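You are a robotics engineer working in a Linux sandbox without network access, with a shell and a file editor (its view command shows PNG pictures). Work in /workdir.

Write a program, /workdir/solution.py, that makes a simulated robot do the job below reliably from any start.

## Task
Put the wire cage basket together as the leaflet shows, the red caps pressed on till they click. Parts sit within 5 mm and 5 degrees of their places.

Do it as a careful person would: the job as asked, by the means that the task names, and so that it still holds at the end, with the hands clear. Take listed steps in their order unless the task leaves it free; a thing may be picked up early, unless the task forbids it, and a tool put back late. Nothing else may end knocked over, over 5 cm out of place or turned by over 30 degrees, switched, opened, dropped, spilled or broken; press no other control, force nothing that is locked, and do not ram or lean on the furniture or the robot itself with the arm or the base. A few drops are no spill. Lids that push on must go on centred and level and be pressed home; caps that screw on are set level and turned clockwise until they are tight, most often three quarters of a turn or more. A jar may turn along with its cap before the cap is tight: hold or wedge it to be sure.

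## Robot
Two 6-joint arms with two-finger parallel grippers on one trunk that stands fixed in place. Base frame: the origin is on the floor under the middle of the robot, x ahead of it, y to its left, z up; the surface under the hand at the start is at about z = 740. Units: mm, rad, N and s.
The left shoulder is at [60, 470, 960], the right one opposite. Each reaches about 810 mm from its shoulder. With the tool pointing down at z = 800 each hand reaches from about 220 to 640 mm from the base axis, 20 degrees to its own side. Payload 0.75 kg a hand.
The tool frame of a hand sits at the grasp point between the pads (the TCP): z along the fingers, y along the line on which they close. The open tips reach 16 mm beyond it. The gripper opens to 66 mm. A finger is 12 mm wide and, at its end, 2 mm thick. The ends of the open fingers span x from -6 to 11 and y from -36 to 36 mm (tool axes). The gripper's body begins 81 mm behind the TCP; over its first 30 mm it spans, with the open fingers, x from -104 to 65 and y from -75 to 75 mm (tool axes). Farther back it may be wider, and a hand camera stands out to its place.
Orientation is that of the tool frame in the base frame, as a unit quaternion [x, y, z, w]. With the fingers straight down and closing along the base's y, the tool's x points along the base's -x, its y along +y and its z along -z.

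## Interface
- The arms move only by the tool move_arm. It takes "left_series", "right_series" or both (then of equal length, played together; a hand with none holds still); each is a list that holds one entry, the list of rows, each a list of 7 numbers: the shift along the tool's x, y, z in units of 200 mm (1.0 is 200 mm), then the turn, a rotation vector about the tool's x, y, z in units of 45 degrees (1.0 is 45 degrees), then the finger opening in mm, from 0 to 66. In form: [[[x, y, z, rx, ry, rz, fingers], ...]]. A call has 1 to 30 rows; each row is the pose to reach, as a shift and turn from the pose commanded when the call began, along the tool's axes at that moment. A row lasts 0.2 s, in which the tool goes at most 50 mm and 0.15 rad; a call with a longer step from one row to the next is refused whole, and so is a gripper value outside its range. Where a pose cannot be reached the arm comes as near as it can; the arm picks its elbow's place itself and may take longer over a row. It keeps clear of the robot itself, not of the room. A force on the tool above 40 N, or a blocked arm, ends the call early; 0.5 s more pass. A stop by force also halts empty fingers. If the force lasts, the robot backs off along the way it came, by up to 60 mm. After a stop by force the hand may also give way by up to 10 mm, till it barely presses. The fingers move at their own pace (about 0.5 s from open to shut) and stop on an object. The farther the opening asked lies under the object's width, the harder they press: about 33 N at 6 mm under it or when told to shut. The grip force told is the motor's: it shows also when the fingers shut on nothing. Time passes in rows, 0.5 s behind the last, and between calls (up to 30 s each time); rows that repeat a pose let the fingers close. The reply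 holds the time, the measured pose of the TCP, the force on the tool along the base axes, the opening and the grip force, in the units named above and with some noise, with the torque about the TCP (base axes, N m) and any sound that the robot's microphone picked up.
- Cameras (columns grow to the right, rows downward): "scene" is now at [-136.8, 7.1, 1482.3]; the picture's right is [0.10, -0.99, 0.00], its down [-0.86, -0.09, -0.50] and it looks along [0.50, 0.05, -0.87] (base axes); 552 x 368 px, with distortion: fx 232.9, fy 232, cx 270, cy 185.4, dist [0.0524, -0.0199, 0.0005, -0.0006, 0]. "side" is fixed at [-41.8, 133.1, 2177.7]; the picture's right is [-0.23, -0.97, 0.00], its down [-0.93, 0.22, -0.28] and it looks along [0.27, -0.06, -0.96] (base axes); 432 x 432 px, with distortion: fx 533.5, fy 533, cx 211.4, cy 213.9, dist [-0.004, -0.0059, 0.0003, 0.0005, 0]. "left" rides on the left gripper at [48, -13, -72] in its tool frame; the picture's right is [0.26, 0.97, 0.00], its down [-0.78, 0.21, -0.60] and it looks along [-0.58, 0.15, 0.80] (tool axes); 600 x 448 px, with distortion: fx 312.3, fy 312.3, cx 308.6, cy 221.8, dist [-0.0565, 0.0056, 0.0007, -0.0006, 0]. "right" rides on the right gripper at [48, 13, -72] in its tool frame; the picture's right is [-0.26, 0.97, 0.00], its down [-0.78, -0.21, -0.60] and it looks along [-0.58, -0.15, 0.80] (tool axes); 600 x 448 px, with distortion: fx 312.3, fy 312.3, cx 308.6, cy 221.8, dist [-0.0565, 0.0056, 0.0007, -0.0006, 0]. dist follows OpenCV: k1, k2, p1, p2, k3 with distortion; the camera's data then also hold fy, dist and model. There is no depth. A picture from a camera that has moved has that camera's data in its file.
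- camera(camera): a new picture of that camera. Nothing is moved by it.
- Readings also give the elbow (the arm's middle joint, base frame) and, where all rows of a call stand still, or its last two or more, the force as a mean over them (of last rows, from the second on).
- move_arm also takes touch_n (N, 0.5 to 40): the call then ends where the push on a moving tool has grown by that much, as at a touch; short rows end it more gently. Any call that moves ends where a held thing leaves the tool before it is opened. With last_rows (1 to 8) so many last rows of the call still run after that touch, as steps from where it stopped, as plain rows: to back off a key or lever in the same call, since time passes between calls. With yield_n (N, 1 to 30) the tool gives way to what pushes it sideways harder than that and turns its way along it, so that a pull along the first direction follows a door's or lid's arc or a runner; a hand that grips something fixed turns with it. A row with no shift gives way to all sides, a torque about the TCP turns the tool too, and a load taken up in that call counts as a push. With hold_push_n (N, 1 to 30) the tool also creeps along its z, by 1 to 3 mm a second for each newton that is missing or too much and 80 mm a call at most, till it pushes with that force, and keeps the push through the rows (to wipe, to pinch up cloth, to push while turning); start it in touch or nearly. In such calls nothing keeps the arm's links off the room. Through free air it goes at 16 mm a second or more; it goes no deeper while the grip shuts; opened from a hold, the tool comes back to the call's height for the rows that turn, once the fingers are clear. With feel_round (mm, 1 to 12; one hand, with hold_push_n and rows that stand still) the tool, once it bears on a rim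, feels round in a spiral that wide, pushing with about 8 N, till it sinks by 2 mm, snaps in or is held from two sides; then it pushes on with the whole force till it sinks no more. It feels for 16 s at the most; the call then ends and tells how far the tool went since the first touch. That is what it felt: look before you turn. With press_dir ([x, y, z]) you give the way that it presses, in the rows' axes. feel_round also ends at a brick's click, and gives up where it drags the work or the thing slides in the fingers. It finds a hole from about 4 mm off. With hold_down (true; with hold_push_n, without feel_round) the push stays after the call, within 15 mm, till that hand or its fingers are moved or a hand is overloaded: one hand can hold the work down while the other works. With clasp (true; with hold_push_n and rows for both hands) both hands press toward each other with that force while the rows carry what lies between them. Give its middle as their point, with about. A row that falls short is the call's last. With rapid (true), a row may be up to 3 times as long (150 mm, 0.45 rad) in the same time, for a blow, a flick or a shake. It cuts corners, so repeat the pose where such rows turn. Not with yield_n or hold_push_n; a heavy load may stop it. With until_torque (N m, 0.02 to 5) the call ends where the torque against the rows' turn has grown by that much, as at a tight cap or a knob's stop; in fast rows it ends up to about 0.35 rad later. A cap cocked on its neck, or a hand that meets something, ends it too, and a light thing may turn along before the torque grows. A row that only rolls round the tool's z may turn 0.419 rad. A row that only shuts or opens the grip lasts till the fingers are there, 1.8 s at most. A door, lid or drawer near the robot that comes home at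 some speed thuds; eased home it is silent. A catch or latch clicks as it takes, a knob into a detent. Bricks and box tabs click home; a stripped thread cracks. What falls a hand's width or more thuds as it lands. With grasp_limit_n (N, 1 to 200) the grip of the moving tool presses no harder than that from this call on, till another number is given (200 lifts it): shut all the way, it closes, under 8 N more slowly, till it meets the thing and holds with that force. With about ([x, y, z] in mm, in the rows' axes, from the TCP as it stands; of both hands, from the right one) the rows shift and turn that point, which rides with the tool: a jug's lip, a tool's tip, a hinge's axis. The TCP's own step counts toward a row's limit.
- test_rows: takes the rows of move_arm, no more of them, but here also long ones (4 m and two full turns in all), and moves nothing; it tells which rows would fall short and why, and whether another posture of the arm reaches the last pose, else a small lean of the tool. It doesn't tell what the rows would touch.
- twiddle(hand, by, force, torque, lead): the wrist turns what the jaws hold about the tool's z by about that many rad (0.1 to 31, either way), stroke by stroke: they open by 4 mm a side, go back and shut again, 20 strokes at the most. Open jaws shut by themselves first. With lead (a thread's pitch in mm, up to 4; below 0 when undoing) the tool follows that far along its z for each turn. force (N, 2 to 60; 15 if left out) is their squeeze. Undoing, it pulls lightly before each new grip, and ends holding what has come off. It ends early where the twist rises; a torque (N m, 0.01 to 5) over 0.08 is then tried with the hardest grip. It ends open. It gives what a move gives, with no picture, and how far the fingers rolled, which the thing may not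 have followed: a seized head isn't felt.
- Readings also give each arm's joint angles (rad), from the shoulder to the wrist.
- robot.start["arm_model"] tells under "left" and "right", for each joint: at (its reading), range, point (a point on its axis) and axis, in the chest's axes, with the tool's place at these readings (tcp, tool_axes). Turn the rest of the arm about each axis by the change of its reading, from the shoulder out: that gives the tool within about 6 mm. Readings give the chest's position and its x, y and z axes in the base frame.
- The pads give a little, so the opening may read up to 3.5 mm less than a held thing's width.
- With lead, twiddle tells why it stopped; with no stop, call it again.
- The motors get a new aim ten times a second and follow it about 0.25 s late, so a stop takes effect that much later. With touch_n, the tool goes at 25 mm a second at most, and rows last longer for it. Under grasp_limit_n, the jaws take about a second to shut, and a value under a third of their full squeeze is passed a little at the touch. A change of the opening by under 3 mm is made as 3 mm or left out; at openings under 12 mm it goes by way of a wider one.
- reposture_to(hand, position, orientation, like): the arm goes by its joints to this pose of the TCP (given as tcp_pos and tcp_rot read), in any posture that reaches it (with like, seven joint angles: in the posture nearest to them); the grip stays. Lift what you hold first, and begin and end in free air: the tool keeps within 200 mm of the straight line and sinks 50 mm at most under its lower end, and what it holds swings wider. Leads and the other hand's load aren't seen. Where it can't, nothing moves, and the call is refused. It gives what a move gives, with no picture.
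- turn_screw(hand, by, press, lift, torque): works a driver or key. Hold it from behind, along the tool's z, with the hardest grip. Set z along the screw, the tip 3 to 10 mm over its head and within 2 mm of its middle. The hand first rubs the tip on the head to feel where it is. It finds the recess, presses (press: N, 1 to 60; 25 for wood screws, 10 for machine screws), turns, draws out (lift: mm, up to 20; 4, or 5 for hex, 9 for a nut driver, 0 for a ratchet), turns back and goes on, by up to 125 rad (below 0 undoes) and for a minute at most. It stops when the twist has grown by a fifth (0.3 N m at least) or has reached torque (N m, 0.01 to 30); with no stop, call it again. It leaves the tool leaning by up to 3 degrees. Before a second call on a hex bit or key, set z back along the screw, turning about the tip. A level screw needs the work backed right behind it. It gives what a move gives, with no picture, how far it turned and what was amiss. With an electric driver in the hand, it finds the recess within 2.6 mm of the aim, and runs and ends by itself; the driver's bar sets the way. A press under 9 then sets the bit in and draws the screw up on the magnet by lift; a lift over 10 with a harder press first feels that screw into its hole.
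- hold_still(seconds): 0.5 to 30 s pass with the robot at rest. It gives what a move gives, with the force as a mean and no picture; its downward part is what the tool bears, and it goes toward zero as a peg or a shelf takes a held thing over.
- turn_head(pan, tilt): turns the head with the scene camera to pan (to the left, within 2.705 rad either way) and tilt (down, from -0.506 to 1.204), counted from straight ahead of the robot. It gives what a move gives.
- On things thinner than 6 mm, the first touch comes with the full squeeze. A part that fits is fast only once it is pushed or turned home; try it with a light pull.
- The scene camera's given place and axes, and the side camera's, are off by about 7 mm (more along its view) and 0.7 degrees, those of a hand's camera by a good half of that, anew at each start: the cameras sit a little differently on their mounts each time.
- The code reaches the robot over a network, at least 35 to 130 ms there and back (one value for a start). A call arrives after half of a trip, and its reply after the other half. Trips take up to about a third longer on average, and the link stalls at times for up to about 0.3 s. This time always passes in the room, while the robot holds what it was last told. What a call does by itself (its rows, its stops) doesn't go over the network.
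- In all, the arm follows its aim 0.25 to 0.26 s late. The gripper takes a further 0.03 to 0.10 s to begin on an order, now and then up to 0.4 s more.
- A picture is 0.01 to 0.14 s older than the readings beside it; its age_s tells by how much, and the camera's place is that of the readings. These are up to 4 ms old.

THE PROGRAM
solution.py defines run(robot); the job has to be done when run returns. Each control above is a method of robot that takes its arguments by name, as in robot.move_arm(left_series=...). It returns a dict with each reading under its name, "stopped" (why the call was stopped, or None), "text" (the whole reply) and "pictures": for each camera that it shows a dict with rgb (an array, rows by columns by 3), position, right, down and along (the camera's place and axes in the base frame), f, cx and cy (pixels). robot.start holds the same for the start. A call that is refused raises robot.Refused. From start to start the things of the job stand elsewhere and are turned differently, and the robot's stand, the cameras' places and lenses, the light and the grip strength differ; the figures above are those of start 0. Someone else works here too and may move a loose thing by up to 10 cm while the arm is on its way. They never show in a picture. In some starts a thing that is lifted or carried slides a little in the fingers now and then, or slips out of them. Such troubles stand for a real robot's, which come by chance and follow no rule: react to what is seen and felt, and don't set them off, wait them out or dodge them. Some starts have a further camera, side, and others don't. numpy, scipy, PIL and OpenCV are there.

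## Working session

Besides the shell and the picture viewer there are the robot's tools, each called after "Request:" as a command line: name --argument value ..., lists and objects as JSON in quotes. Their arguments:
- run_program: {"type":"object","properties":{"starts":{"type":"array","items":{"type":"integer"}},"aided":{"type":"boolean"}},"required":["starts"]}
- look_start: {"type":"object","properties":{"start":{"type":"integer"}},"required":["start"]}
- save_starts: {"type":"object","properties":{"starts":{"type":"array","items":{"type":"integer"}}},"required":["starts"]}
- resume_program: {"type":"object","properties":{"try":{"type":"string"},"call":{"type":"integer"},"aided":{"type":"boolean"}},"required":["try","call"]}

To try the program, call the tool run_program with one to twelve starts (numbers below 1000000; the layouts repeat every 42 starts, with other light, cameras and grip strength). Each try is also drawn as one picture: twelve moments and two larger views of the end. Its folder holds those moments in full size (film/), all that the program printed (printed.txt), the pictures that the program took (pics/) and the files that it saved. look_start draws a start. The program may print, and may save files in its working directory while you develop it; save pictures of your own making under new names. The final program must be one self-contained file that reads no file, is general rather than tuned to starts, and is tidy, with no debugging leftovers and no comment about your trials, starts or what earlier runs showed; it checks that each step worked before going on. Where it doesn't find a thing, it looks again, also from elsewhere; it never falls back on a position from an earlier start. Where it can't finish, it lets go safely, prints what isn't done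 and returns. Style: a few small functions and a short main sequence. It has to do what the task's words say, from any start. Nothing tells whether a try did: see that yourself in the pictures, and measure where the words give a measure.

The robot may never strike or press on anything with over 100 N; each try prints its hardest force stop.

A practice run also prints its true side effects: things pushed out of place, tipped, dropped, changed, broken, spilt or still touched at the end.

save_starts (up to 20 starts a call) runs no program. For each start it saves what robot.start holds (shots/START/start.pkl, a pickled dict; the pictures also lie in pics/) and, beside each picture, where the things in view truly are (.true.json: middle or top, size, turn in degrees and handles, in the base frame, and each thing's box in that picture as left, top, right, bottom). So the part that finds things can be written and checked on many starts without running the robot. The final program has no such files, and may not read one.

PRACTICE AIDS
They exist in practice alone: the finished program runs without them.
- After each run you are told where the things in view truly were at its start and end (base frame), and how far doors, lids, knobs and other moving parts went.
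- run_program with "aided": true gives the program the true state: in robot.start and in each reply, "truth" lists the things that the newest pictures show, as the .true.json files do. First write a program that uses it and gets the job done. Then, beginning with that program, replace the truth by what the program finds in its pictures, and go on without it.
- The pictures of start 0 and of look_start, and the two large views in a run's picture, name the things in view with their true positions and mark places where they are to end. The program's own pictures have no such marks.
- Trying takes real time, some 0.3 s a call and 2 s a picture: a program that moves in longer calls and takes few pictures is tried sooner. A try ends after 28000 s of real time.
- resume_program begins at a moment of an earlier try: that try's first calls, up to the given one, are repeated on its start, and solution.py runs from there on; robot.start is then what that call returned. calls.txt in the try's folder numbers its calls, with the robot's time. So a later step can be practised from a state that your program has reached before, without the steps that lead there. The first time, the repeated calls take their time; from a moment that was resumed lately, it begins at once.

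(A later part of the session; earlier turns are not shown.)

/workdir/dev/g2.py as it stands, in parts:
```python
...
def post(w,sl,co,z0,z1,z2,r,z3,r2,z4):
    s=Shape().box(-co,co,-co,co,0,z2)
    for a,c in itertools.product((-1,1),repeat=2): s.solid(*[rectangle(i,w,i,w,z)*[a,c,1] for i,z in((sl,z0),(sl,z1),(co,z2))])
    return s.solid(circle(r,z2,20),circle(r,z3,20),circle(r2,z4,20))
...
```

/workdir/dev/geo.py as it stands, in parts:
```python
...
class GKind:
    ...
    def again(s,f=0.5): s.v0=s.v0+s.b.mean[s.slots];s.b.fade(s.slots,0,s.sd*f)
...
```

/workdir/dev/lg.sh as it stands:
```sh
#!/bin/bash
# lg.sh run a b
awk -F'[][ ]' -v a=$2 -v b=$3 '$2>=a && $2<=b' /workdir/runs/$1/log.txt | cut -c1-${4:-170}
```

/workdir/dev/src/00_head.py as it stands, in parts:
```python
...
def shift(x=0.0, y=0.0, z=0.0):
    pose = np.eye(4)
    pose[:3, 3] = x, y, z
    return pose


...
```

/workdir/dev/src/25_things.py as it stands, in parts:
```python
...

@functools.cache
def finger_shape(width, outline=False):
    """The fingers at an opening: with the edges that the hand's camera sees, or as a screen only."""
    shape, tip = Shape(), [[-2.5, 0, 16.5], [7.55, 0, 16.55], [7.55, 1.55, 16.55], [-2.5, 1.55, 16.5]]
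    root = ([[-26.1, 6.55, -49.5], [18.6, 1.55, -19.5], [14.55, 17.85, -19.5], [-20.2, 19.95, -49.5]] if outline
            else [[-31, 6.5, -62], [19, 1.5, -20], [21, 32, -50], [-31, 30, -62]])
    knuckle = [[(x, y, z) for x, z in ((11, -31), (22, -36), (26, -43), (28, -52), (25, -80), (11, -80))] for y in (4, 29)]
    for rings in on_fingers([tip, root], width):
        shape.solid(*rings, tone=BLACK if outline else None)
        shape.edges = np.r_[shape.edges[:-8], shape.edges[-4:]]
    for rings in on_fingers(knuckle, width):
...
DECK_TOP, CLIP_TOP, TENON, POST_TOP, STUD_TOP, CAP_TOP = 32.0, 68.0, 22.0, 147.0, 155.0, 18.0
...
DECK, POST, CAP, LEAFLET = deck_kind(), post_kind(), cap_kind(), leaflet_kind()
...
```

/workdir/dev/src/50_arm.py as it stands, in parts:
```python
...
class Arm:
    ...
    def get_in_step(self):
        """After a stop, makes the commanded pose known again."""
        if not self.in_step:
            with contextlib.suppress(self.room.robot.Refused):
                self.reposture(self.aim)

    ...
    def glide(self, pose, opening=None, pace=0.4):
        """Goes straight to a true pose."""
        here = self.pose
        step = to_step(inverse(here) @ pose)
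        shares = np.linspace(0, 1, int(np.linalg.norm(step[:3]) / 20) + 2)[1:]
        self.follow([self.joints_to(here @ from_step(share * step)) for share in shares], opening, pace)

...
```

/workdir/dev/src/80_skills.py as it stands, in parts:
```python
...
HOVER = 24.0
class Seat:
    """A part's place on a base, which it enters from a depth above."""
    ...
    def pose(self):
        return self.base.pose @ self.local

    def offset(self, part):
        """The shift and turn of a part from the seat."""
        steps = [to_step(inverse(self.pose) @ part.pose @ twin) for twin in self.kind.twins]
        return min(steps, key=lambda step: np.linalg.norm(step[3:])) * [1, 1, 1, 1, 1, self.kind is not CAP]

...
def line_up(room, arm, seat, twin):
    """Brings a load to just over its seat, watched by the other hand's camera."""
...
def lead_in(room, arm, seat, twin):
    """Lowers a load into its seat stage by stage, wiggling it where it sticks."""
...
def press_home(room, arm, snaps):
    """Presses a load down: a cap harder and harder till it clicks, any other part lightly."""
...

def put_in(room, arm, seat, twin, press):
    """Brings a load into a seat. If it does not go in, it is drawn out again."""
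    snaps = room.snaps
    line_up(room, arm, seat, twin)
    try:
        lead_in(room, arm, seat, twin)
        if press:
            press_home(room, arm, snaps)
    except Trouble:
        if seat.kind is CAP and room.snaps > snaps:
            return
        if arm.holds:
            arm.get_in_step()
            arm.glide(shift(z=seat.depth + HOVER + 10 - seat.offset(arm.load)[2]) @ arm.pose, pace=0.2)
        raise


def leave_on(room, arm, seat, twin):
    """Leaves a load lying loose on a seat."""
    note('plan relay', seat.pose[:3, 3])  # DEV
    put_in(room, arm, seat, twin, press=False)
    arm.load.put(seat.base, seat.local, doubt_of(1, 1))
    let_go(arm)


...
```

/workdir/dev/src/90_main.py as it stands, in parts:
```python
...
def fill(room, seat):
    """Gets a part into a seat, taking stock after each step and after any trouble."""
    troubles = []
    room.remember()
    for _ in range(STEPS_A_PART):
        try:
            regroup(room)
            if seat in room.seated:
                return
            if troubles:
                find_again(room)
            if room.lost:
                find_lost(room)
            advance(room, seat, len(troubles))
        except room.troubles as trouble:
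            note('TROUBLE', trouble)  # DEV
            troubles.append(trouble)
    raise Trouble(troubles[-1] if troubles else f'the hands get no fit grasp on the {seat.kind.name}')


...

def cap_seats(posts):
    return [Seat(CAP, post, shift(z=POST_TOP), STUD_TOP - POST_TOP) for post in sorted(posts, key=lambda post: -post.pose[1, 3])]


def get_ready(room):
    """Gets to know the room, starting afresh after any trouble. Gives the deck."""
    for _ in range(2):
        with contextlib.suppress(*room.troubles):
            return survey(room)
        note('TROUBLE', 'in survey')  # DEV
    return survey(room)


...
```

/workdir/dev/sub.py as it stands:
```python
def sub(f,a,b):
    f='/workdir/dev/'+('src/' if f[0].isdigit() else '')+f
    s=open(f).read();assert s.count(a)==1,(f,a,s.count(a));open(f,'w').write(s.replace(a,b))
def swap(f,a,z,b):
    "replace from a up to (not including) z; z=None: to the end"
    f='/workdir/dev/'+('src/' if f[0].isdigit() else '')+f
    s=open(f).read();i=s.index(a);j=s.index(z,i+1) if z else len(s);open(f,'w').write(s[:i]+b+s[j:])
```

```bash
cd /workdir/dev
du -sh ../runs/026_start188; bash lg.sh 026_start171 696 817 150 | grep -v " look " | head -70
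```

```text
1.1G	../runs/026_start188
[696 1520s]   lower [ 0.9  0.5  3.   1.2 -1.6  0. ] [ 0.7  8.  11.8 -1.6 -3.2 -0.1]
[697 1522s]   lower [ 0.5  0.4  1.5  1.2 -1.6  0. ] [ 1.4  4.7  9.9 -2.5  0.8 -1.5]
[698 1522s] entered [ 0.6  0.5  1.4  1.5 -2.  -0. ] est-true [-3.9  0.4 -0.6] yaw 137.0 tilt 3
[699 1524s]   press 3 est-true [-3.4  0.6 -0.8] yaw 137.0 tilt 3
[700 1526s]   press 8 est-true [-3.5  0.7 -1. ] yaw 137.0 tilt 3
[701 1528s] !! move_arm ['heard: snap']
[701 1528s]   press 12 est-true [-3.5  0.3 -0.7] yaw 137.0 tilt 0
[703 1531s] TROUBLE out of the right arm's reach
[706 1542s] plan cap 2.93 right at 0,13 lean 10 roll 0 tilt 10 False
[713 1558s] gripped 34.90 est-true [-3.6  0.1 -0.8] yaw 137.0 tilt 0
[722 1573s] hover [ 0.2 -0.8 22.2 -0.4  0.6 -0. ] est-true [-4.3  0.7  0.3] yaw 137.0 tilt 2
[729 1584s] hover [-1.5 -0.5 22.2 -0.3  0.7  0. ] est-true [-4.9  0.   0.3] yaw 137.0 tilt 1
[730 1586s]   lower [-2.8 -1.2 22.1 -0.5  0.6  0. ] [ -0.2 -12.7 -11.6   0.8  -0.2  -0.2]
[731 1587s]   lower [-3.3 -1.9 22.1 -0.1  0.3 -0. ] [ -1.4  -9.  -20.4   1.    4.8   4.9]
[732 1589s]   lower [-4.2 -1.7 21.9  0.1 -0.1 -0. ] [ -0.6  -8.1 -18.3  -1.9   1.6   3.7]
[732 1589s] wiggle [-4.2 -1.7 21.9  0.1 -0.1 -0. ] est-true [-5.1  0.3 -0. ] yaw 137.0 tilt 2
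[737 1601s]   lower [ 1.2 -1.3  7.4  0.2 -0.6 -0. ] [  1.9  50.9 -14.4   2.2  24.6   6.9]
[738 1603s]   lower [-0.5 -0.9  2.3  0.1 -0.6 -0. ] [ 1.5 14.4  2.7  4.3  7.8 10.9]
[739 1604s]   lower [-0.3 -1.   0.8  0.3 -0.7 -0. ] [-0.8 13.8  0.2  4.3  3.9 13.2]
[740 1604s] entered [-0.3 -1.   0.9  0.3 -0.7 -0. ] est-true [-5.   0.6 -0. ] yaw 138.0 tilt 2
[741 1607s]   press 3 est-true [-5.1  0.5 -0.3] yaw 138.0 tilt 2
[742 1608s]   press 8 est-true [-4.8  0.2  0.6] yaw 138.0 tilt 2
[743 1610s]   press 12 est-true [-4.3  0.5  0.3] yaw 138.0 tilt 1
[744 1611s]   press 16 est-true [-4.4  0.3  0.1] yaw 138.0 tilt 1
[745 1613s]   press 20 est-true [-3.8  0.9 -1.4] yaw 138.0 tilt 0
[746 1614s]   press 24 est-true [-4.6  0.3 -2.9] yaw 139.0 tilt 0
[747 1616s]   press 28 est-true [-4.5  0.3 -3.1] yaw 139.0 tilt 0
[749 1621s] TROUBLE the cap did not click
[757 1639s] hover [ 0.4 -0.1 22.4  0.8 -1.1 -0. ] est-true [-4.2  0.2  0.5] yaw 139.0 tilt 1
[764 1649s] hover [-0.5 -0.  22.5 -0.1  0.3 -0. ] est-true [-5.3  0.6  0.3] yaw 139.0 tilt 2
[765 1652s]   lower [-1.3  0.1 22.6 -0.1  0.1 -0. ] [ -2.7 -15.8  -5.5  -1.    3.4   7.8]
[766 1653s]   lower [-2.4 -0.3 22.4 -0.  -0.  -0. ] [ -7.9 -11.9 -11.2   1.8   5.8   6.7]
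[767 1654s]   lower [-2.9 -0.5 22.3  0.1 -0.2 -0. ] [ -9.4 -14.7  -5.5   3.2   0.4   3.6]
[767 1654s] wiggle [-2.9 -0.5 22.3  0.1 -0.2 -0. ] est-true [-4.8  0.1  0.1] yaw 139.0 tilt 2
[771 1665s]   lower [ 0.1 -0.4 22.6  0.4 -0.9  0. ] [0.2 1.6 7.5 2.2 4.9 1.4]
[772 1667s]   lower [-2.8 -0.6 22.5  0.2 -0.5 -0. ] [-3.3  1.5  2.2  1.9 -1.1  2.8]
[773 1668s]   lower [-2.5 -0.4 22.6  0.7 -0.8 -0. ] [-4.7  3.  -5.5 -1.1  2.6  5.5]
[774 1668s] entered [-2.1 -0.7 22.6  0.8 -1.  -0. ] est-true [-5.1  0.4  0.3] yaw 141.0 tilt 3
[775 1672s] TROUBLE the cap did not go in
[783 1690s] hover [ 1.5  0.7 23.1 -0.1  0.7 -0. ] est-true [-5.5  0.8  1.1] yaw 139.0 tilt 1
[790 1700s] hover [-4.7 -0.8 22.7  0.5 -0.1  0. ] est-true [-5.1  0.6  0.5] yaw 140.0 tilt 2
[797 1711s] hover [-0.4  1.3 22.9 -0.   0.3 -0. ] est-true [-4.7  1.6  0.7] yaw 140.0 tilt 1
[798 1714s]   lower [-2.6  0.8 23.4 -0.4  0.3 -0. ] [-21.2 -16.   -7.2  -8.5  -0.2   6.2]
[799 1715s]   lower [-2.8  0.5 23.3 -0.2  0.1 -0. ] [-23.9 -13.4 -10.2  -2.9  -1.8   0.3]
[800 1717s]   lower [-3.1  0.6 23.1  0.1 -0.2 -0. ] [-25.4 -11.7 -12.6  -4.4   1.4   2.6]
[800 1717s] wiggle [-3.1  0.6 23.1  0.1 -0.2 -0. ] est-true [-4.9  1.4  0.8] yaw 140.0 tilt 2
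[808 1732s]   lower [-1.2  0.9 23.5  0.4 -0.9 -0. ] [-12.3   5.3   6.   -2.3   5.8   3.5]
[809 1734s]   lower [-1.9  0.7 23.5  0.4 -0.9 -0. ] [-14.5   4.    2.8  -0.7   2.9   1.4]
[810 1735s]   lower [-2.7  0.4 23.4  0.7 -0.8 -0. ] [-14.7   4.2  -1.3  -5.2   3.7   1.1]
[811 1735s] entered [-1.9  0.6 23.1  0.8 -0.6 -0. ] est-true [-5.6  1.8  0.7] yaw 142.0 tilt 3
[812 1738s] TROUBLE the cap did not go in
[817 1754s] TROUBLE the post is not where it should be
```

```bash
cd /workdir/dev; PYTHONPATH=. python3 - <<'E'
from sub import *
swap('80_skills.py','def put_in','def leave_on','''def put_in(room, arm, seat, twin, press):
    """Brings a load into a seat. If it does not go in, it is drawn out again. A cap that has clicked stays for good."""
    snaps = room.snaps
    line_up(room, arm, seat, twin)
    try:
        lead_in(room, arm, seat, twin)
        if press:
            press_home(room, arm, snaps)
    except Trouble:
        if seat.kind is not CAP or room.snaps == snaps:
            if arm.holds:
                arm.get_in_step()
                arm.glide(shift(z=seat.depth + HOVER + 10 - seat.offset(arm.load)[2]) @ arm.pose, pace=0.2)
            raise
    if seat.kind is CAP and room.snaps > snaps:
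        room.seated[seat] = arm.load


''')
swap('90_main.py','def cap_seats','def get_ready','''@functools.cache
def cap_seat(post):
    return Seat(CAP, post, shift(z=POST_TOP), STUD_TOP - POST_TOP)


def cap_seats(posts):
    return [cap_seat(post) for post in sorted(posts, key=lambda post: -post.pose[1, 3])]


''')
sub('90_main.py',"troubles.append(trouble)","troubles.append(str(trouble))")
E
bash lg.sh 026_start180 388 514 170 | grep -v " look \|hunt"; echo; bash lg.sh 026_start188 305 368 220 | grep -v " look \|hunt"; echo;  bash lg.sh 026_start177 284 325 170 | grep -v " look \|hunt"
```

```text
[391 824s] FOUND short panel [-0.6 -0.8 -0. ] est-true [-4.8  4.   2.3] yaw -94.0 tilt 90
[391 824s] plan short panel 34.86 left at -78,62 lean 70 roll -0 tilt -70 True
[398 841s] gripped 9.00 est-true [-4.6  2.2 -0.9] yaw -92.0 tilt 90
[400 844s] TROUBLE the left hand missed the short panel
[402 849s] plan short panel 35.61 left at -78,62 lean 70 roll -0 tilt -70 True
[406 858s] TROUBLE the short panel is not where it should be
[417 888s] FOUND short panel [ 0.6  0.8 -0. ] est-true [-4.9  2.5  1.1] yaw -92.0 tilt 90
[425 912s] FOUND short panel [-0.6 -0.8  0. ] est-true [-4.7  3.4  1.2] yaw -92.0 tilt 90
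[425 912s] plan short panel 32.83 left at -78,62 lean 70 roll -0 tilt -70 True
[431 928s] gripped 8.60 est-true [-3.   4.3 -1.6] yaw -92.0 tilt 90
[437 935s] plan handover right at 0,109 lean 8 roll 0 tilt -8 [ 472.8  -91.  1020. ] [-1.  0.  0.]
[437 935s]   tilt 51
[447 964s] gripped 0.00 est-true [6.4 2.1 1.4] yaw 146.0 tilt 93
[449 967s] TROUBLE the right hand missed the short panel
[452 977s] plan handover right at 0,109 lean 8 roll 0 tilt -8 [ 472.8  -91.  1020. ] [-1.  0.  0.]
[452 977s]   tilt 9
[455 984s] chose 6 for short panel
[455 984s] TROUBLE the short panel has slid in the fingers
[463 1004s] FOUND short panel [-1.   0.   0.1] est-true [-5.  -0.   2.4] yaw -36.0 tilt 85
[468 1018s] FOUND short panel [-1.   0.   0.1] est-true [-5.4  2.6  2.4] yaw -39.0 tilt 85
[468 1018s] plan handover right at 0,109 lean 8 roll 0 tilt -8 [ 472.8  -91.  1080. ] [-1.  0.  0.]
[468 1018s]   tilt 4
[480 1044s] gripped 0.00 est-true [-13.    0.9  -1.1] yaw -172.0 tilt 97
[482 1048s] TROUBLE the right hand missed the short panel
[485 1057s] plan handover right at 0,109 lean 8 roll 0 tilt -8 [ 472.8  -91.  1080. ] [-1.  0.  0.]
[485 1057s]   tilt 1
[488 1064s] chose 3 for short panel
[488 1064s] TROUBLE the short panel has slid in the fingers
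[496 1081s] FOUND short panel [-1.  -0.1 -0.1] est-true [-1.5  4.6 -0.3] yaw -174.0 tilt 98
[501 1093s] FOUND short panel [-1.  -0.  -0.1] est-true [-3.1  3.2  0.2] yaw -174.0 tilt 98
[501 1093s] plan handover right at 0,109 lean 8 roll 0 tilt -8 [ 475.6  -80.7 1020. ] [-1. -0.  0.]
[501 1093s]   tilt 6
[512 1119s] gripped 5.90 est-true [ 7.6  0.4 -0.1] yaw -17.0 tilt 84
[514 1122s] TROUBLE GAVE UP the short panel has slid in the fingers

[310 600s] FOUND short panel [-0.  1.  0.] est-true [-5.  -3.1  0.8] yaw 82.0 tilt 89
[310 600s] plan short panel 26.56 right at -0,108 lean 90 roll -90 tilt 0 False
[323 624s] gripped 30.00 est-true [-6.7 -5.9 -3. ] yaw 82.0 tilt 90
[327 631s] !! move_arm ['stopped in row 5 (right hand): the held thing left the tool; the commanded pose is now the measured one']
[327 631s] TROUBLE the right arm was stopped: stopped in row 5 (right hand): the held thing left the tool; the commanded pose is now the measured one
[328 632s] DROP short panel [170.8 -24.2 820.2] est-true [17.7 -9.5 76.7] yaw 82.0 tilt 88
[341 666s] FOUND short panel [-0.  1.  0.] est-true [-6.4 -0.6  0.4] yaw 82.0 tilt 88
[349 693s] FOUND short panel [-0.   1.   0.1] est-true [-6.1 -1.9  1.1] yaw 82.0 tilt 88
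[349 693s] plan short panel 30.64 right at -0,108 lean 90 roll -90 tilt 0 False
[362 718s] gripped 30.00 est-true [-6.  -6.  -6.1] yaw 82.0 tilt 90
[366 725s] !! move_arm ['heard: thud', 'stopped in row 5 (right hand): the held thing left the tool; the commanded pose is now the measured one']
[366 725s] TROUBLE the right arm was stopped: stopped in row 5 (right hand): the held thing left the tool; the commanded pose is now the measured one
[367 726s] DROP short panel [148.2 -11.7 810.7] est-true [-154.8 -303.8   -2.2] yaw -89.0 tilt 1

[288 588s] FOUND divider [-0.1 -0.3  0.9] est-true [-1.9 -0.7 -1.3] yaw 164.0 tilt 160
[288 588s] plan divider 14.91 left at -59,94 lean 27 roll -24 tilt 11 True
[295 606s] gripped 4.00 est-true [0.4 1.  0.4] yaw 164.0 tilt 161
[301 612s] plan handover right at 0,82 lean 64 roll 0 tilt -64 [310. -70. 852.] [0. 0. 1.]
[301 612s]   tilt 19
[311 644s] gripped 0.20 est-true [-0.5  0.2  0.1] yaw 4.0 tilt 172
[313 648s] TROUBLE the right hand missed the divider
[316 656s] plan handover right at 0,82 lean 56 roll 0 tilt -56 [310. -70. 852.] [0. 0. 1.]
[316 656s]   tilt 7
[325 677s] gripped 0.60 est-true [-1.2  0.3 -0.2] yaw 21.0 tilt 179
```

```bash
cd /workdir; ls dev dev/src; wc -l dev/src/*
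```

```text
dev:
base0.py
build.py
c1.py
d1.py
dbg.py
dry.py
e1.py
eps
ev.py
evrun.sh
evs.py
ex10.py
ex11.py
ex2.py
ex3.py
ex4.py
ex5.py
ex6.py
ex7.py
ex8.py
ex9.py
f1.py
f2.py
fill_layouts.py
findtest.py
g2.py
g3.py
geo.py
h1.py
h2.py
h3.py
hooks.py
j1.py
j2.py
j3.py
j4.py
j5.py
j6.py
k1.py
layouts.pkl
layouts.py
lg.sh
lib.py
m1.py
m2.py
mont.py
old
plantest.py
poses.pkl
r1.py
reach.py
replay.py
rp.py
rp2.py
s1.py
s2.py
src
sub.py
t1.py
t10.py
t11.py
t12.py
t13.py
t14.py
t2.py
t3.py
t4.py
t5.py
t6.py
t7.py
t8.py
t9.py
topv.py

dev/src:
00_head.py
10_kin.py
20_shape.py
25_things.py
30_view.py
40_filter.py
50_arm.py
60_room.py
65_find.py
68_route.py
70_plan.py
75_survey.py
78_hunt.py
80_skills.py
90_main.py
   64 dev/src/00_head.py
   39 dev/src/10_kin.py
   62 dev/src/20_shape.py
  194 dev/src/25_things.py
  137 dev/src/30_view.py
  147 dev/src/40_filter.py
  197 dev/src/50_arm.py
  113 dev/src/60_room.py
   55 dev/src/65_find.py
   86 dev/src/68_route.py
  175 dev/src/70_plan.py
   81 dev/src/75_survey.py
  162 dev/src/78_hunt.py
  294 dev/src/80_skills.py
  154 dev/src/90_main.py
 1960 total
```

```bash
cd /workdir/dev; cat src/90_main.py; cat src/80_skills.py
```

```text
# ---------------------------------------------------------------- the job

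STEPS_A_PART = 20


def regroup(room):
    """Notes what the hands still hold, and takes the empty ones out of the way."""
    for arm in room.arms:
        arm.get_in_step()
        if arm.load and not arm.holds:
            note('DROP', arm.load.kind.name, arm.load.pose[:3, 3], true_of(arm.load))  # DEV
            part, deck = arm.load, room.all(DECK)[0]
            if arm.opening < 1 < arm.width:
                bring_low(room, arm)
            fallen = shift(z=TABLE - apply(part.pose, part.kind.points)[:, 2].min()) @ part.pose
            part.put(deck, inverse(deck.pose) @ fallen, doubt_of(0, 0))
            room.lost = part
            let_go(arm)
    for arm in sorted(room.arms, key=lambda arm: room.belief.random.normal(-arm.width, 15)):
        if not arm.load:
            park(room, arm)


def loose_parts(room, kind, setbacks):
    """The parts of a kind that are still to be placed; one that is out of its holder comes first."""
    parts = [part for part in room.all(kind) if part not in room.seated.values()]
    if kind is CAP:
        room.things = [thing for thing in room.things if thing.parent or thing not in parts]
        return [cap for cap in parts if cap.parent] or [find(room, CAP, setbacks % 4) for _ in range(4 - len(room.all(CAP)))]
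    return [part for part in parts if part.parent.kind is DECK] or parts


def relays(room, seat, puts, obstacles):
    """For a cap, the bare posts on which one hand can leave it for the other to bring it to its seat."""
    bare = set(room.all(POST)) - {cap.parent for cap in room.all(CAP)} - {seat.base} if seat.kind is CAP else []
    return [stop for stop in cap_seats(bare) if rate_grasps(room, CAP, stop.pose, 50, obstacles).keys() & puts]


def too_far(room, deck):
    """Whether the deck has to come nearer for the hands to reach all its sockets."""
    spare, obstacles = shift(0 if room.pulls else 8), room.obstacles([deck, *room.all(POST)])
    sockets = frame_seats(deck)[:4]
    return room.pulls < 4 and not all(rate_grasps(room, POST, spare @ seat.pose, 36, obstacles) for seat in sockets)


def fetch(room, seat, parts, puts):
    """Picks up one of some parts. If no post can be brought to its socket, the deck is drawn nearer instead."""
    plan = plan_pick(room, parts, puts)
    if plan:
        pick_up(room, *plan)
    elif seat.kind is POST and parts[0].parent.kind is STAND and room.pulls < 4:
        draw_nearer(room, seat.base)
    else:
        raise Trouble(f'the hands cannot bring a {seat.kind.name} to its place')


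def advance(room, seat, setbacks):
    """Takes the next step toward filling a seat: fetches a part, gets a better grasp on it, or puts it in."""
    arm = next((arm for arm in room.arms if arm.load), None)
    if not (arm or room.seated) and too_far(room, seat.base):
        return draw_nearer(room, seat.base)
    parts = [arm.load] if arm else loose_parts(room, seat.kind, setbacks)
    obstacles = room.obstacles(parts * (len(parts) == 1))
    puts = rate_grasps(room, seat.kind, seat.pose, seat.depth + 14, obstacles)
    stops = relays(room, seat, puts, obstacles)
    for stop in stops:
        holds = rate_grasps(room, CAP, stop.pose, 30, obstacles)
        puts = {key: hold._replace(cost=hold.cost + 30) for key, hold in holds.items()} | puts
    if not arm:
        return fetch(room, seat, parts, puts)
    for stop in [seat] + stops:
        twin = rate_grasp(arm, seat.kind, arm.grasp, stop.pose, seat.depth + 8, obstacles, held=True)[1]
        if twin is not None:
            return (insert if stop is seat else leave_on)(room, arm, stop, twin)
    pass_on(room, arm, puts)


def fill(room, seat):
    """Gets a part into a seat, taking stock after each step and after any trouble."""
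    troubles = []
    room.remember()
    for _ in range(STEPS_A_PART):
        try:
            regroup(room)
            if seat in room.seated:
                return
            if troubles:
                find_again(room)
            if room.lost:
                find_lost(room)
            advance(room, seat, len(troubles))
        except room.troubles as trouble:
            note('TROUBLE', trouble)  # DEV
            troubles.append(str(trouble))
    raise Trouble(troubles[-1] if troubles else f'the hands get no fit grasp on the {seat.kind.name}')


def frame_seats(deck):
    """The seats of posts, divider, short panels and long panels, in the leaflet's order; of each, far ones first."""
    across = turn('z', np.pi / 2)
    steps = ([Seat(POST, deck, shift(sx * SOCKET_X, sy * SOCKET_Y, DECK_TOP - TENON), TENON) for sx, sy in CORNERS],
             [Seat(DIVIDER, deck, shift(z=DECK_TOP) @ across, CLIP_TOP - DECK_TOP)],
             [Seat(SHORT, deck, shift(side * SOCKET_X, 0, DECK_TOP) @ across, POST_TOP - TENON) for side in (-1, 1)],
             [Seat(LONG, deck, shift(0, side * SOCKET_Y, DECK_TOP), POST_TOP - TENON) for side in (-1, 1)])
    return [seat for step in steps for seat in sorted(step, key=lambda seat: -seat.pose[0, 3])]


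@functools.cache
def cap_seat(post):
    return Seat(CAP, post, shift(z=POST_TOP), STUD_TOP - POST_TOP)


def cap_seats(posts):
    return [cap_seat(post) for post in sorted(posts, key=lambda post: -post.pose[1, 3])]


def get_ready(room):
    """Gets to know the room, starting afresh after any trouble. Gives the deck."""
    for _ in range(2):
        with contextlib.suppress(*room.troubles):
            return survey(room)
        note('TROUBLE', 'in survey')  # DEV
    return survey(room)


def give_up(room, trouble):
    """Says what is not done, puts down what the hands hold and takes them clear."""
    placed = [seat.kind for seat in room.seated]
    wanting = [(count - placed.count(kind), kind.name) for kind, count in ((POST, 4), (DIVIDER, 1), (SHORT, 2), (LONG, 2), (CAP, 4))]
    print(f'Stopped, since {trouble}. Not in place:', ', '.join(f'{count} x {name}' for count, name in wanting if count) or 'nothing')
    for arm in room.arms:
        try:
            if arm.load:
                bring_low(room, arm)
                let_go(arm)
            park(room, arm)
        except room.troubles as trouble:
            print(f'The {arm.side} hand is not clear: {trouble}.')


def run(robot):
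    room = Room(robot)
    try:
        deck = get_ready(room)
        for seat in frame_seats(deck):
            fill(room, seat)
        for seat in cap_seats(room.all(POST)):
            fill(room, seat)
        note('DONE')  # DEV
    except room.troubles as trouble:
        note('TROUBLE GAVE UP', trouble)  # DEV
        give_up(room, trouble)


# ---------------------------------------------------------------- handling the parts

HOVER = 24.0


class Seat:
    """A part's place on a base, which it enters from a depth above."""

    def __init__(self, kind, base, local, depth):
        self.kind, self.base, self.local, self.depth = kind, base, local, depth

    @property
    def pose(self):
        return self.base.pose @ self.local

    def offset(self, part):
        """The shift and turn of a part from the seat."""
        steps = [to_step(inverse(self.pose) @ part.pose @ twin) for twin in self.kind.twins]
        return min(steps, key=lambda step: np.linalg.norm(step[3:])) * [1, 1, 1, 1, 1, self.kind is not CAP]

    def aside(self, part):
        """How far a part's feet are from being right over their places."""
        feet = self.kind.feet
        return np.linalg.norm((apply(from_step(self.offset(part)), feet) - feet)[:, :2], axis=1).max()


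def sight(room, picture, *things):
    """Makes sure of some things by a picture, allowing that they may have been pushed along the table."""
    for frame in room.things:
        if not frame.parent and any(thing.rides_on(frame) for thing in things):
            room.choose(picture, frame, [(np.eye(4), scale * doubt_of((1, 1, 0), (0, 0, 0.6))) for scale in (0.3, 7)])
    fits = room.study(*picture)
    for thing in things:
        if is_misfit(*fits[thing]):
            room.lost = thing.parent and thing
            raise Trouble(f'the {thing.kind.name} is not where it should be')


def slips(arm):
    """Guesses at how a load has slid and swung between the pads: not at all, a little, back again, or downward."""
    def in_grip(motion):
        part = Boxes([(pads.on_parent @ motion @ arm.load.on_parent, arm.load.kind.bulk)])
        return part.clearance(apply(PAD, [(0, 0, 0), (0, 0, 9)])) < 3

    pads, still, swing = arm.pads, np.eye(4), 5 if arm.load.kind.is_wire_at(arm.grasp) else 1
    down, slight = -unit(pads.pose[2, :3] * [1, 0, 1]), doubt_of((2, 0.1, 2), (swing, 4, 1))
    slides = [shift(*down * mm) @ turn('y', angle * DEG) for mm in (3, 22) for angle in range(-28, 29, 14)]
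    guesses = [(still, doubt_of(0, 0)), (still, slight), (inverse(pads.on_parent) @ PAD, slight)]
    return guesses + [(slide, doubt_of((5, 0.1, 5), (0.3 * swing, 5, 1))) for slide in slides if in_grip(slide)]


def watch(room, arm, *others):
    """Has the other hand's camera make sure how a load sits in the fingers, and where some other things are."""
    part, grasp = arm.load, arm.grasp
    check_hold(arm)
    picture = room.picture(room.other(arm))
    room.choose(picture, arm.pads, slips(arm))
    sight(room, picture, part, *others)
    if np.any(abs(to_step(inverse(grasp @ PAD) @ arm.grasp @ PAD)) > doubt_of(12, 15)):
        room.lost = part if part.kind in PANELS else None
        raise Trouble(f'the {part.kind.name} has slid in the fingers')


def inspect(room, arm, against, drop=0.0):
    """Brings the other hand's camera to where it best sees a load against some frame, and looks."""
    part = arm.load
    arm.pads.loosen(doubt_of((2, 0.1, 2), (0.7, 1.5, 0.4)))
    motion = relative_motion(part, against, apply(part.pose, part.kind.feet))
    turn_to(room, room.other(arm), part.pose[:3, 3], motion[[0, 1, 3, 4]], drop)
    watch(room, arm, *{against} & {*room.things})


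def settle(arm, goal, point, mm=1.0):
    """Nudges the tool till a point that rides with it is in place."""
    for _ in range(6):
        place = apply(arm.pose, point)
        if np.all(abs(miss(arm.pose, goal, place)) < doubt_of((mm, mm, 2), (1.4 * arm.lean, 1.4 * arm.lean, 0.5))):
            break
        arm.nudge(goal, place)


def hover(arm, pose, height, mm):
    """Nudges a load till its foot is a height over a pose."""
    settle(arm, pose @ shift(z=height) @ arm.grasp, inverse(arm.grasp)[:3, 3], mm)


def check_hold(arm):
    if not arm.holds:
        raise Trouble(f'the {arm.load.kind.name} has slipped out of the {arm.side} hand')


def carry(room, arm, pose):
    travel(room, arm, arm.joints_to(pose @ arm.grasp))
    check_hold(arm)


def close_on(room, arm, part, grasp):
    """Brings the fingers round a part, looking on the way, and shuts them."""
    planned = part.pose @ grasp
    travel(room, arm, arm.joints_to(planned @ shift(z=-STAND_OFF)), OPEN)
    for back in (30, 0):
        sight(room, room.picture(arm), part)
        if np.any(abs(to_step(inverse(planned) @ part.pose @ grasp)) > doubt_of(12, 8)):
            raise Trouble(f'the {part.kind.name} has moved')
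        arm.glide(part.pose @ grasp @ shift(z=-back), opening_for(part.kind, grasp))
    settle(arm, part.pose @ grasp, PAD[:3, 3])
    arm.span = part.kind.width_at(grasp)
    if arm.span == PLATE:   # so thin an edge is caught only with the fingertips right down
        arm.glide(part.pose @ grasp @ shift(z=6))
    arm.grip(0)
    note('gripped', arm.width, true_of(part))  # DEV
    if not arm.holds:
        let_go(arm)
        raise Trouble(f'the {arm.side} hand missed the {part.kind.name}')


def take_hold(room, arm, part, grasp):
    close_on(room, arm, part, grasp)
    held = inverse(arm.pose) @ part.pose
    arm.pads.put(arm, PAD, doubt_of((1, 0.5, 1), (1.5, 2, 1.5)))
    part.put(arm.pads, inverse(PAD) @ shift(y=-(held @ grasp @ PAD)[1, 3]) @ held, doubt_of(0.1, 0.05))
    arm.load = part


def let_go(arm):
    """Opens the fingers and draws them back."""
    arm.load = None
    arm.grip(arm.span + 20)
    arm.glide(arm.pose @ shift(z=-STAND_OFF))


def pick_up(room, part, hold):
    """Takes a part and draws it straight up till it is free."""
    arm, grasp, *_ = hold
    obstacles, points = room.obstacles([part]), apply(part.pose, part.kind.points)
    lift = next(z for z in itertools.count(50, 10) if obstacles.clearance(points + [0, 0, z]) > 6)
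    take_hold(room, arm, part, grasp)
    rest = arm.pose
    for z in () if part.kind is CAP else (8, 18, 28):
        arm.nudge(shift(z=z) @ rest, part.pose[:3, 3])
        if not arm.holds:
            arm.grip(OPEN)   # it has slid to the fingertips, or out: it sinks back into its holder
            check_hold(arm)
    arm.glide(shift(z=lift) @ rest)
    check_hold(arm)
    room.look(arm)


def bring_low(room, arm):
    """Brings a load down to the lowest free place over the table, where it can be let go."""
    obstacles, here, kind = room.obstacles([arm.load]), arm.pose, arm.load.kind
    riding = np.r_[hand_points(arm.span + 20), apply(inverse(arm.grasp), kind.points)]
    for z, x, y in itertools.product(range(0, 300, 4), range(80, 400, 60), range(0, 400, 60)):
        tool = make_pose(here[:3, :3], (room.front + x, y * np.sign(arm.shoulder[1]), TABLE + z))
        q = arm.joints_to(tool)
        if strain(q) < 4 and obstacles.clearance(arm.points(q, riding)) > 2:
            return travel(room, arm, q)


def draw_nearer(room, deck):
    """Slides the deck some 3 cm toward the robot by one of its clips."""
    holds = by_cost(rate_grasps(room, DECK, deck.pose, 0, room.obstacles([deck])))
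    if not holds:
        raise Trouble('the deck is out of reach')
    arm, grasp, *_ = holds[0]
    close_on(room, arm, deck, grasp)
    rest = arm.pose
    room.pulls += 1
    for pull in range(15, 61, 5):
        if rest[0, 3] - arm.pose[0, 3] < 28:
            arm.glide(shift(-pull) @ rest)
            note('  pull', arm.pose[:3, 3] - rest[:3, 3], true_of(deck))  # DEV
    arm.glide(arm.pose)
    deck.move(shift(*(arm.pose - rest)[:3, 3] @ deck.pose[:3, :2]), doubt_of((5, 5, 0), (0, 0, 4)))
    let_go(arm)
    park(room, arm)
    sight(room, room.picture(), deck)


def lower(arm, seat, twin, height, step):
    """Lowers the load in short steps to a height over its seat. Tells whether it got there."""
    part, stalls = arm.load, 0
    while stalls < 3:
        before = seat.offset(part)[2]
        if before < height + 2:
            return True
        arm.nudge(seat.pose @ twin @ shift(z=max(height, before - step)) @ arm.grasp, part.pose[:3, 3])
        note('  lower', seat.offset(part) / doubt_of(1, 1), (arm.q - arm.aim) * 1000)  # DEV
        stalls = (stalls + 1) * (before - seat.offset(part)[2] < 1.5)
        if seat.aside(part) > 9:
            raise Trouble(f'the {part.kind.name} is pushed aside')
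    return False


def pass_on(room, giver, puts):
    """Passes a load from hand to hand."""
    part, taker, given = giver.load, room.other(giver), Hold(giver, giver.grasp, giver.q, 0)
    plan = plan_handover(room, part, given, puts, HAND_GAP - 2) or plan_handover(room, part, given, puts, HAND_GAP - 7)
    if not plan:
        raise Trouble(f'the hands cannot pass the {part.kind.name} on')
    grasp, meeting = plan
    note('plan handover', taker.side, describe(grasp), meeting[:3, 3], meeting[2, :3])  # DEV
    carry(room, giver, meeting)
    inspect(room, giver, taker)
    take_hold(room, taker, part, grasp)
    let_go(giver)


def line_up(room, arm, seat, twin):
    """Brings a load to just over its seat, watched by the other hand's camera."""
    carry(room, arm, seat.pose @ twin @ shift(z=seat.depth + HOVER))
    inspect(room, arm, seat.base, seat.depth + HOVER)
    room.look(arm)
    for height in (14, 5, 5, 5):
        if strain(arm.joints_to(seat.pose @ twin @ shift(z=seat.depth) @ arm.grasp)) == np.inf:
            raise Trouble(f'the {seat.kind.name} has turned too far in the fingers')
        hover(arm, seat.pose @ twin, seat.depth + height, height / 6)
        watch(room, arm)
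        note('hover', seat.offset(arm.load) / doubt_of(1, 1), true_of(arm.load))  # DEV
        if height == 5 and seat.aside(arm.load) < 2:
            break


def lead_in(room, arm, seat, twin):
    """Lowers a load into its seat stage by stage, wiggling it where it sticks."""
    part, heights = arm.load, {max(seat.depth - way, 0) for way in (9, 22, seat.depth)}
    for height, step in zip(sorted(heights, reverse=True), (5, 7, 15)):
        if not lower(arm, seat, twin, height, step):
            note('wiggle', seat.offset(part) / doubt_of(1, 1), true_of(part))  # DEV
            arm.bias = 0.0
            hover(arm, seat.pose @ twin, seat.offset(part)[2] + 2.5, 0.7)
            arm.press(arm.q, 5, part.pose[:3, 3], sway=4)
            lower(arm, seat, twin, height, step)
        arm.pads.loosen(doubt_of((0.6, 0.1, 0.6), (0.5, 0.7, 0.3)))
        watch(room, arm)
        note('entered', seat.offset(part) / doubt_of(1, 1), true_of(part))  # DEV
        if seat.aside(part) > 6 or np.any(abs(seat.offset(part)) > doubt_of((6, 6, max(height + 4, seat.depth * 0.6)), 6)):
            raise Trouble(f'the {part.kind.name} did not go in')


def press_home(room, arm, snaps):
    """Presses a load down: a cap harder and harder till it clicks, any other part lightly."""
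    q, point, is_cap = arm.q, arm.load.pose[:3, 3], arm.load.kind is CAP
    for force in (3, 8, 12, 16, 20, 24, 28) if is_cap else (3,):
        if room.snaps == snaps:
            arm.press(q, force, point)
            note('  press', force, true_of(arm.load))  # DEV
    arm.press(arm.q, 0, point)
    if is_cap and room.snaps == snaps:
        raise Trouble('the cap did not click')


def put_in(room, arm, seat, twin, press):
    """Brings a load into a seat. If it does not go in, it is drawn out again. A cap that has clicked stays for good."""
    snaps = room.snaps
    line_up(room, arm, seat, twin)
    try:
        lead_in(room, arm, seat, twin)
        if press:
            press_home(room, arm, snaps)
    except Trouble:
        if seat.kind is not CAP or room.snaps == snaps:
            if arm.holds:
                arm.get_in_step()
                arm.glide(shift(z=seat.depth + HOVER + 10 - seat.offset(arm.load)[2]) @ arm.pose, pace=0.2)
            raise
    if seat.kind is CAP and room.snaps > snaps:
        room.seated[seat] = arm.load


def leave_on(room, arm, seat, twin):
    """Leaves a load lying loose on a seat."""
    note('plan relay', seat.pose[:3, 3])  # DEV
    put_in(room, arm, seat, twin, press=False)
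    arm.load.put(seat.base, seat.local, doubt_of(1, 1))
    let_go(arm)


def insert(room, arm, seat, twin):
    """Puts a load in its seat, lets go, and looks whether it sits right."""
    part, other = arm.load, room.other(arm)
    put_in(room, arm, seat, twin, press=True)
    heights = np.arange(0, max(seat.offset(part)[2], 0) + 3, 6)
    part.put(seat.base, seat.local @ twin, doubt_of(0, 0))
    let_go(arm)
    picture = room.picture(other)
    room.choose(picture, part, [(shift(z=z), doubt_of((0.6, 0.6, 2), 2 if z else 0.7)) for z in heights])
    room.study(*picture)
    note('placed', seat.offset(part) / doubt_of(1, 1), true_of(part))  # DEV
    if np.any(abs(seat.offset(part)) > doubt_of(4, 4)):
        raise Trouble(f'the {part.kind.name} is not home')
    room.seated[seat] = part
```

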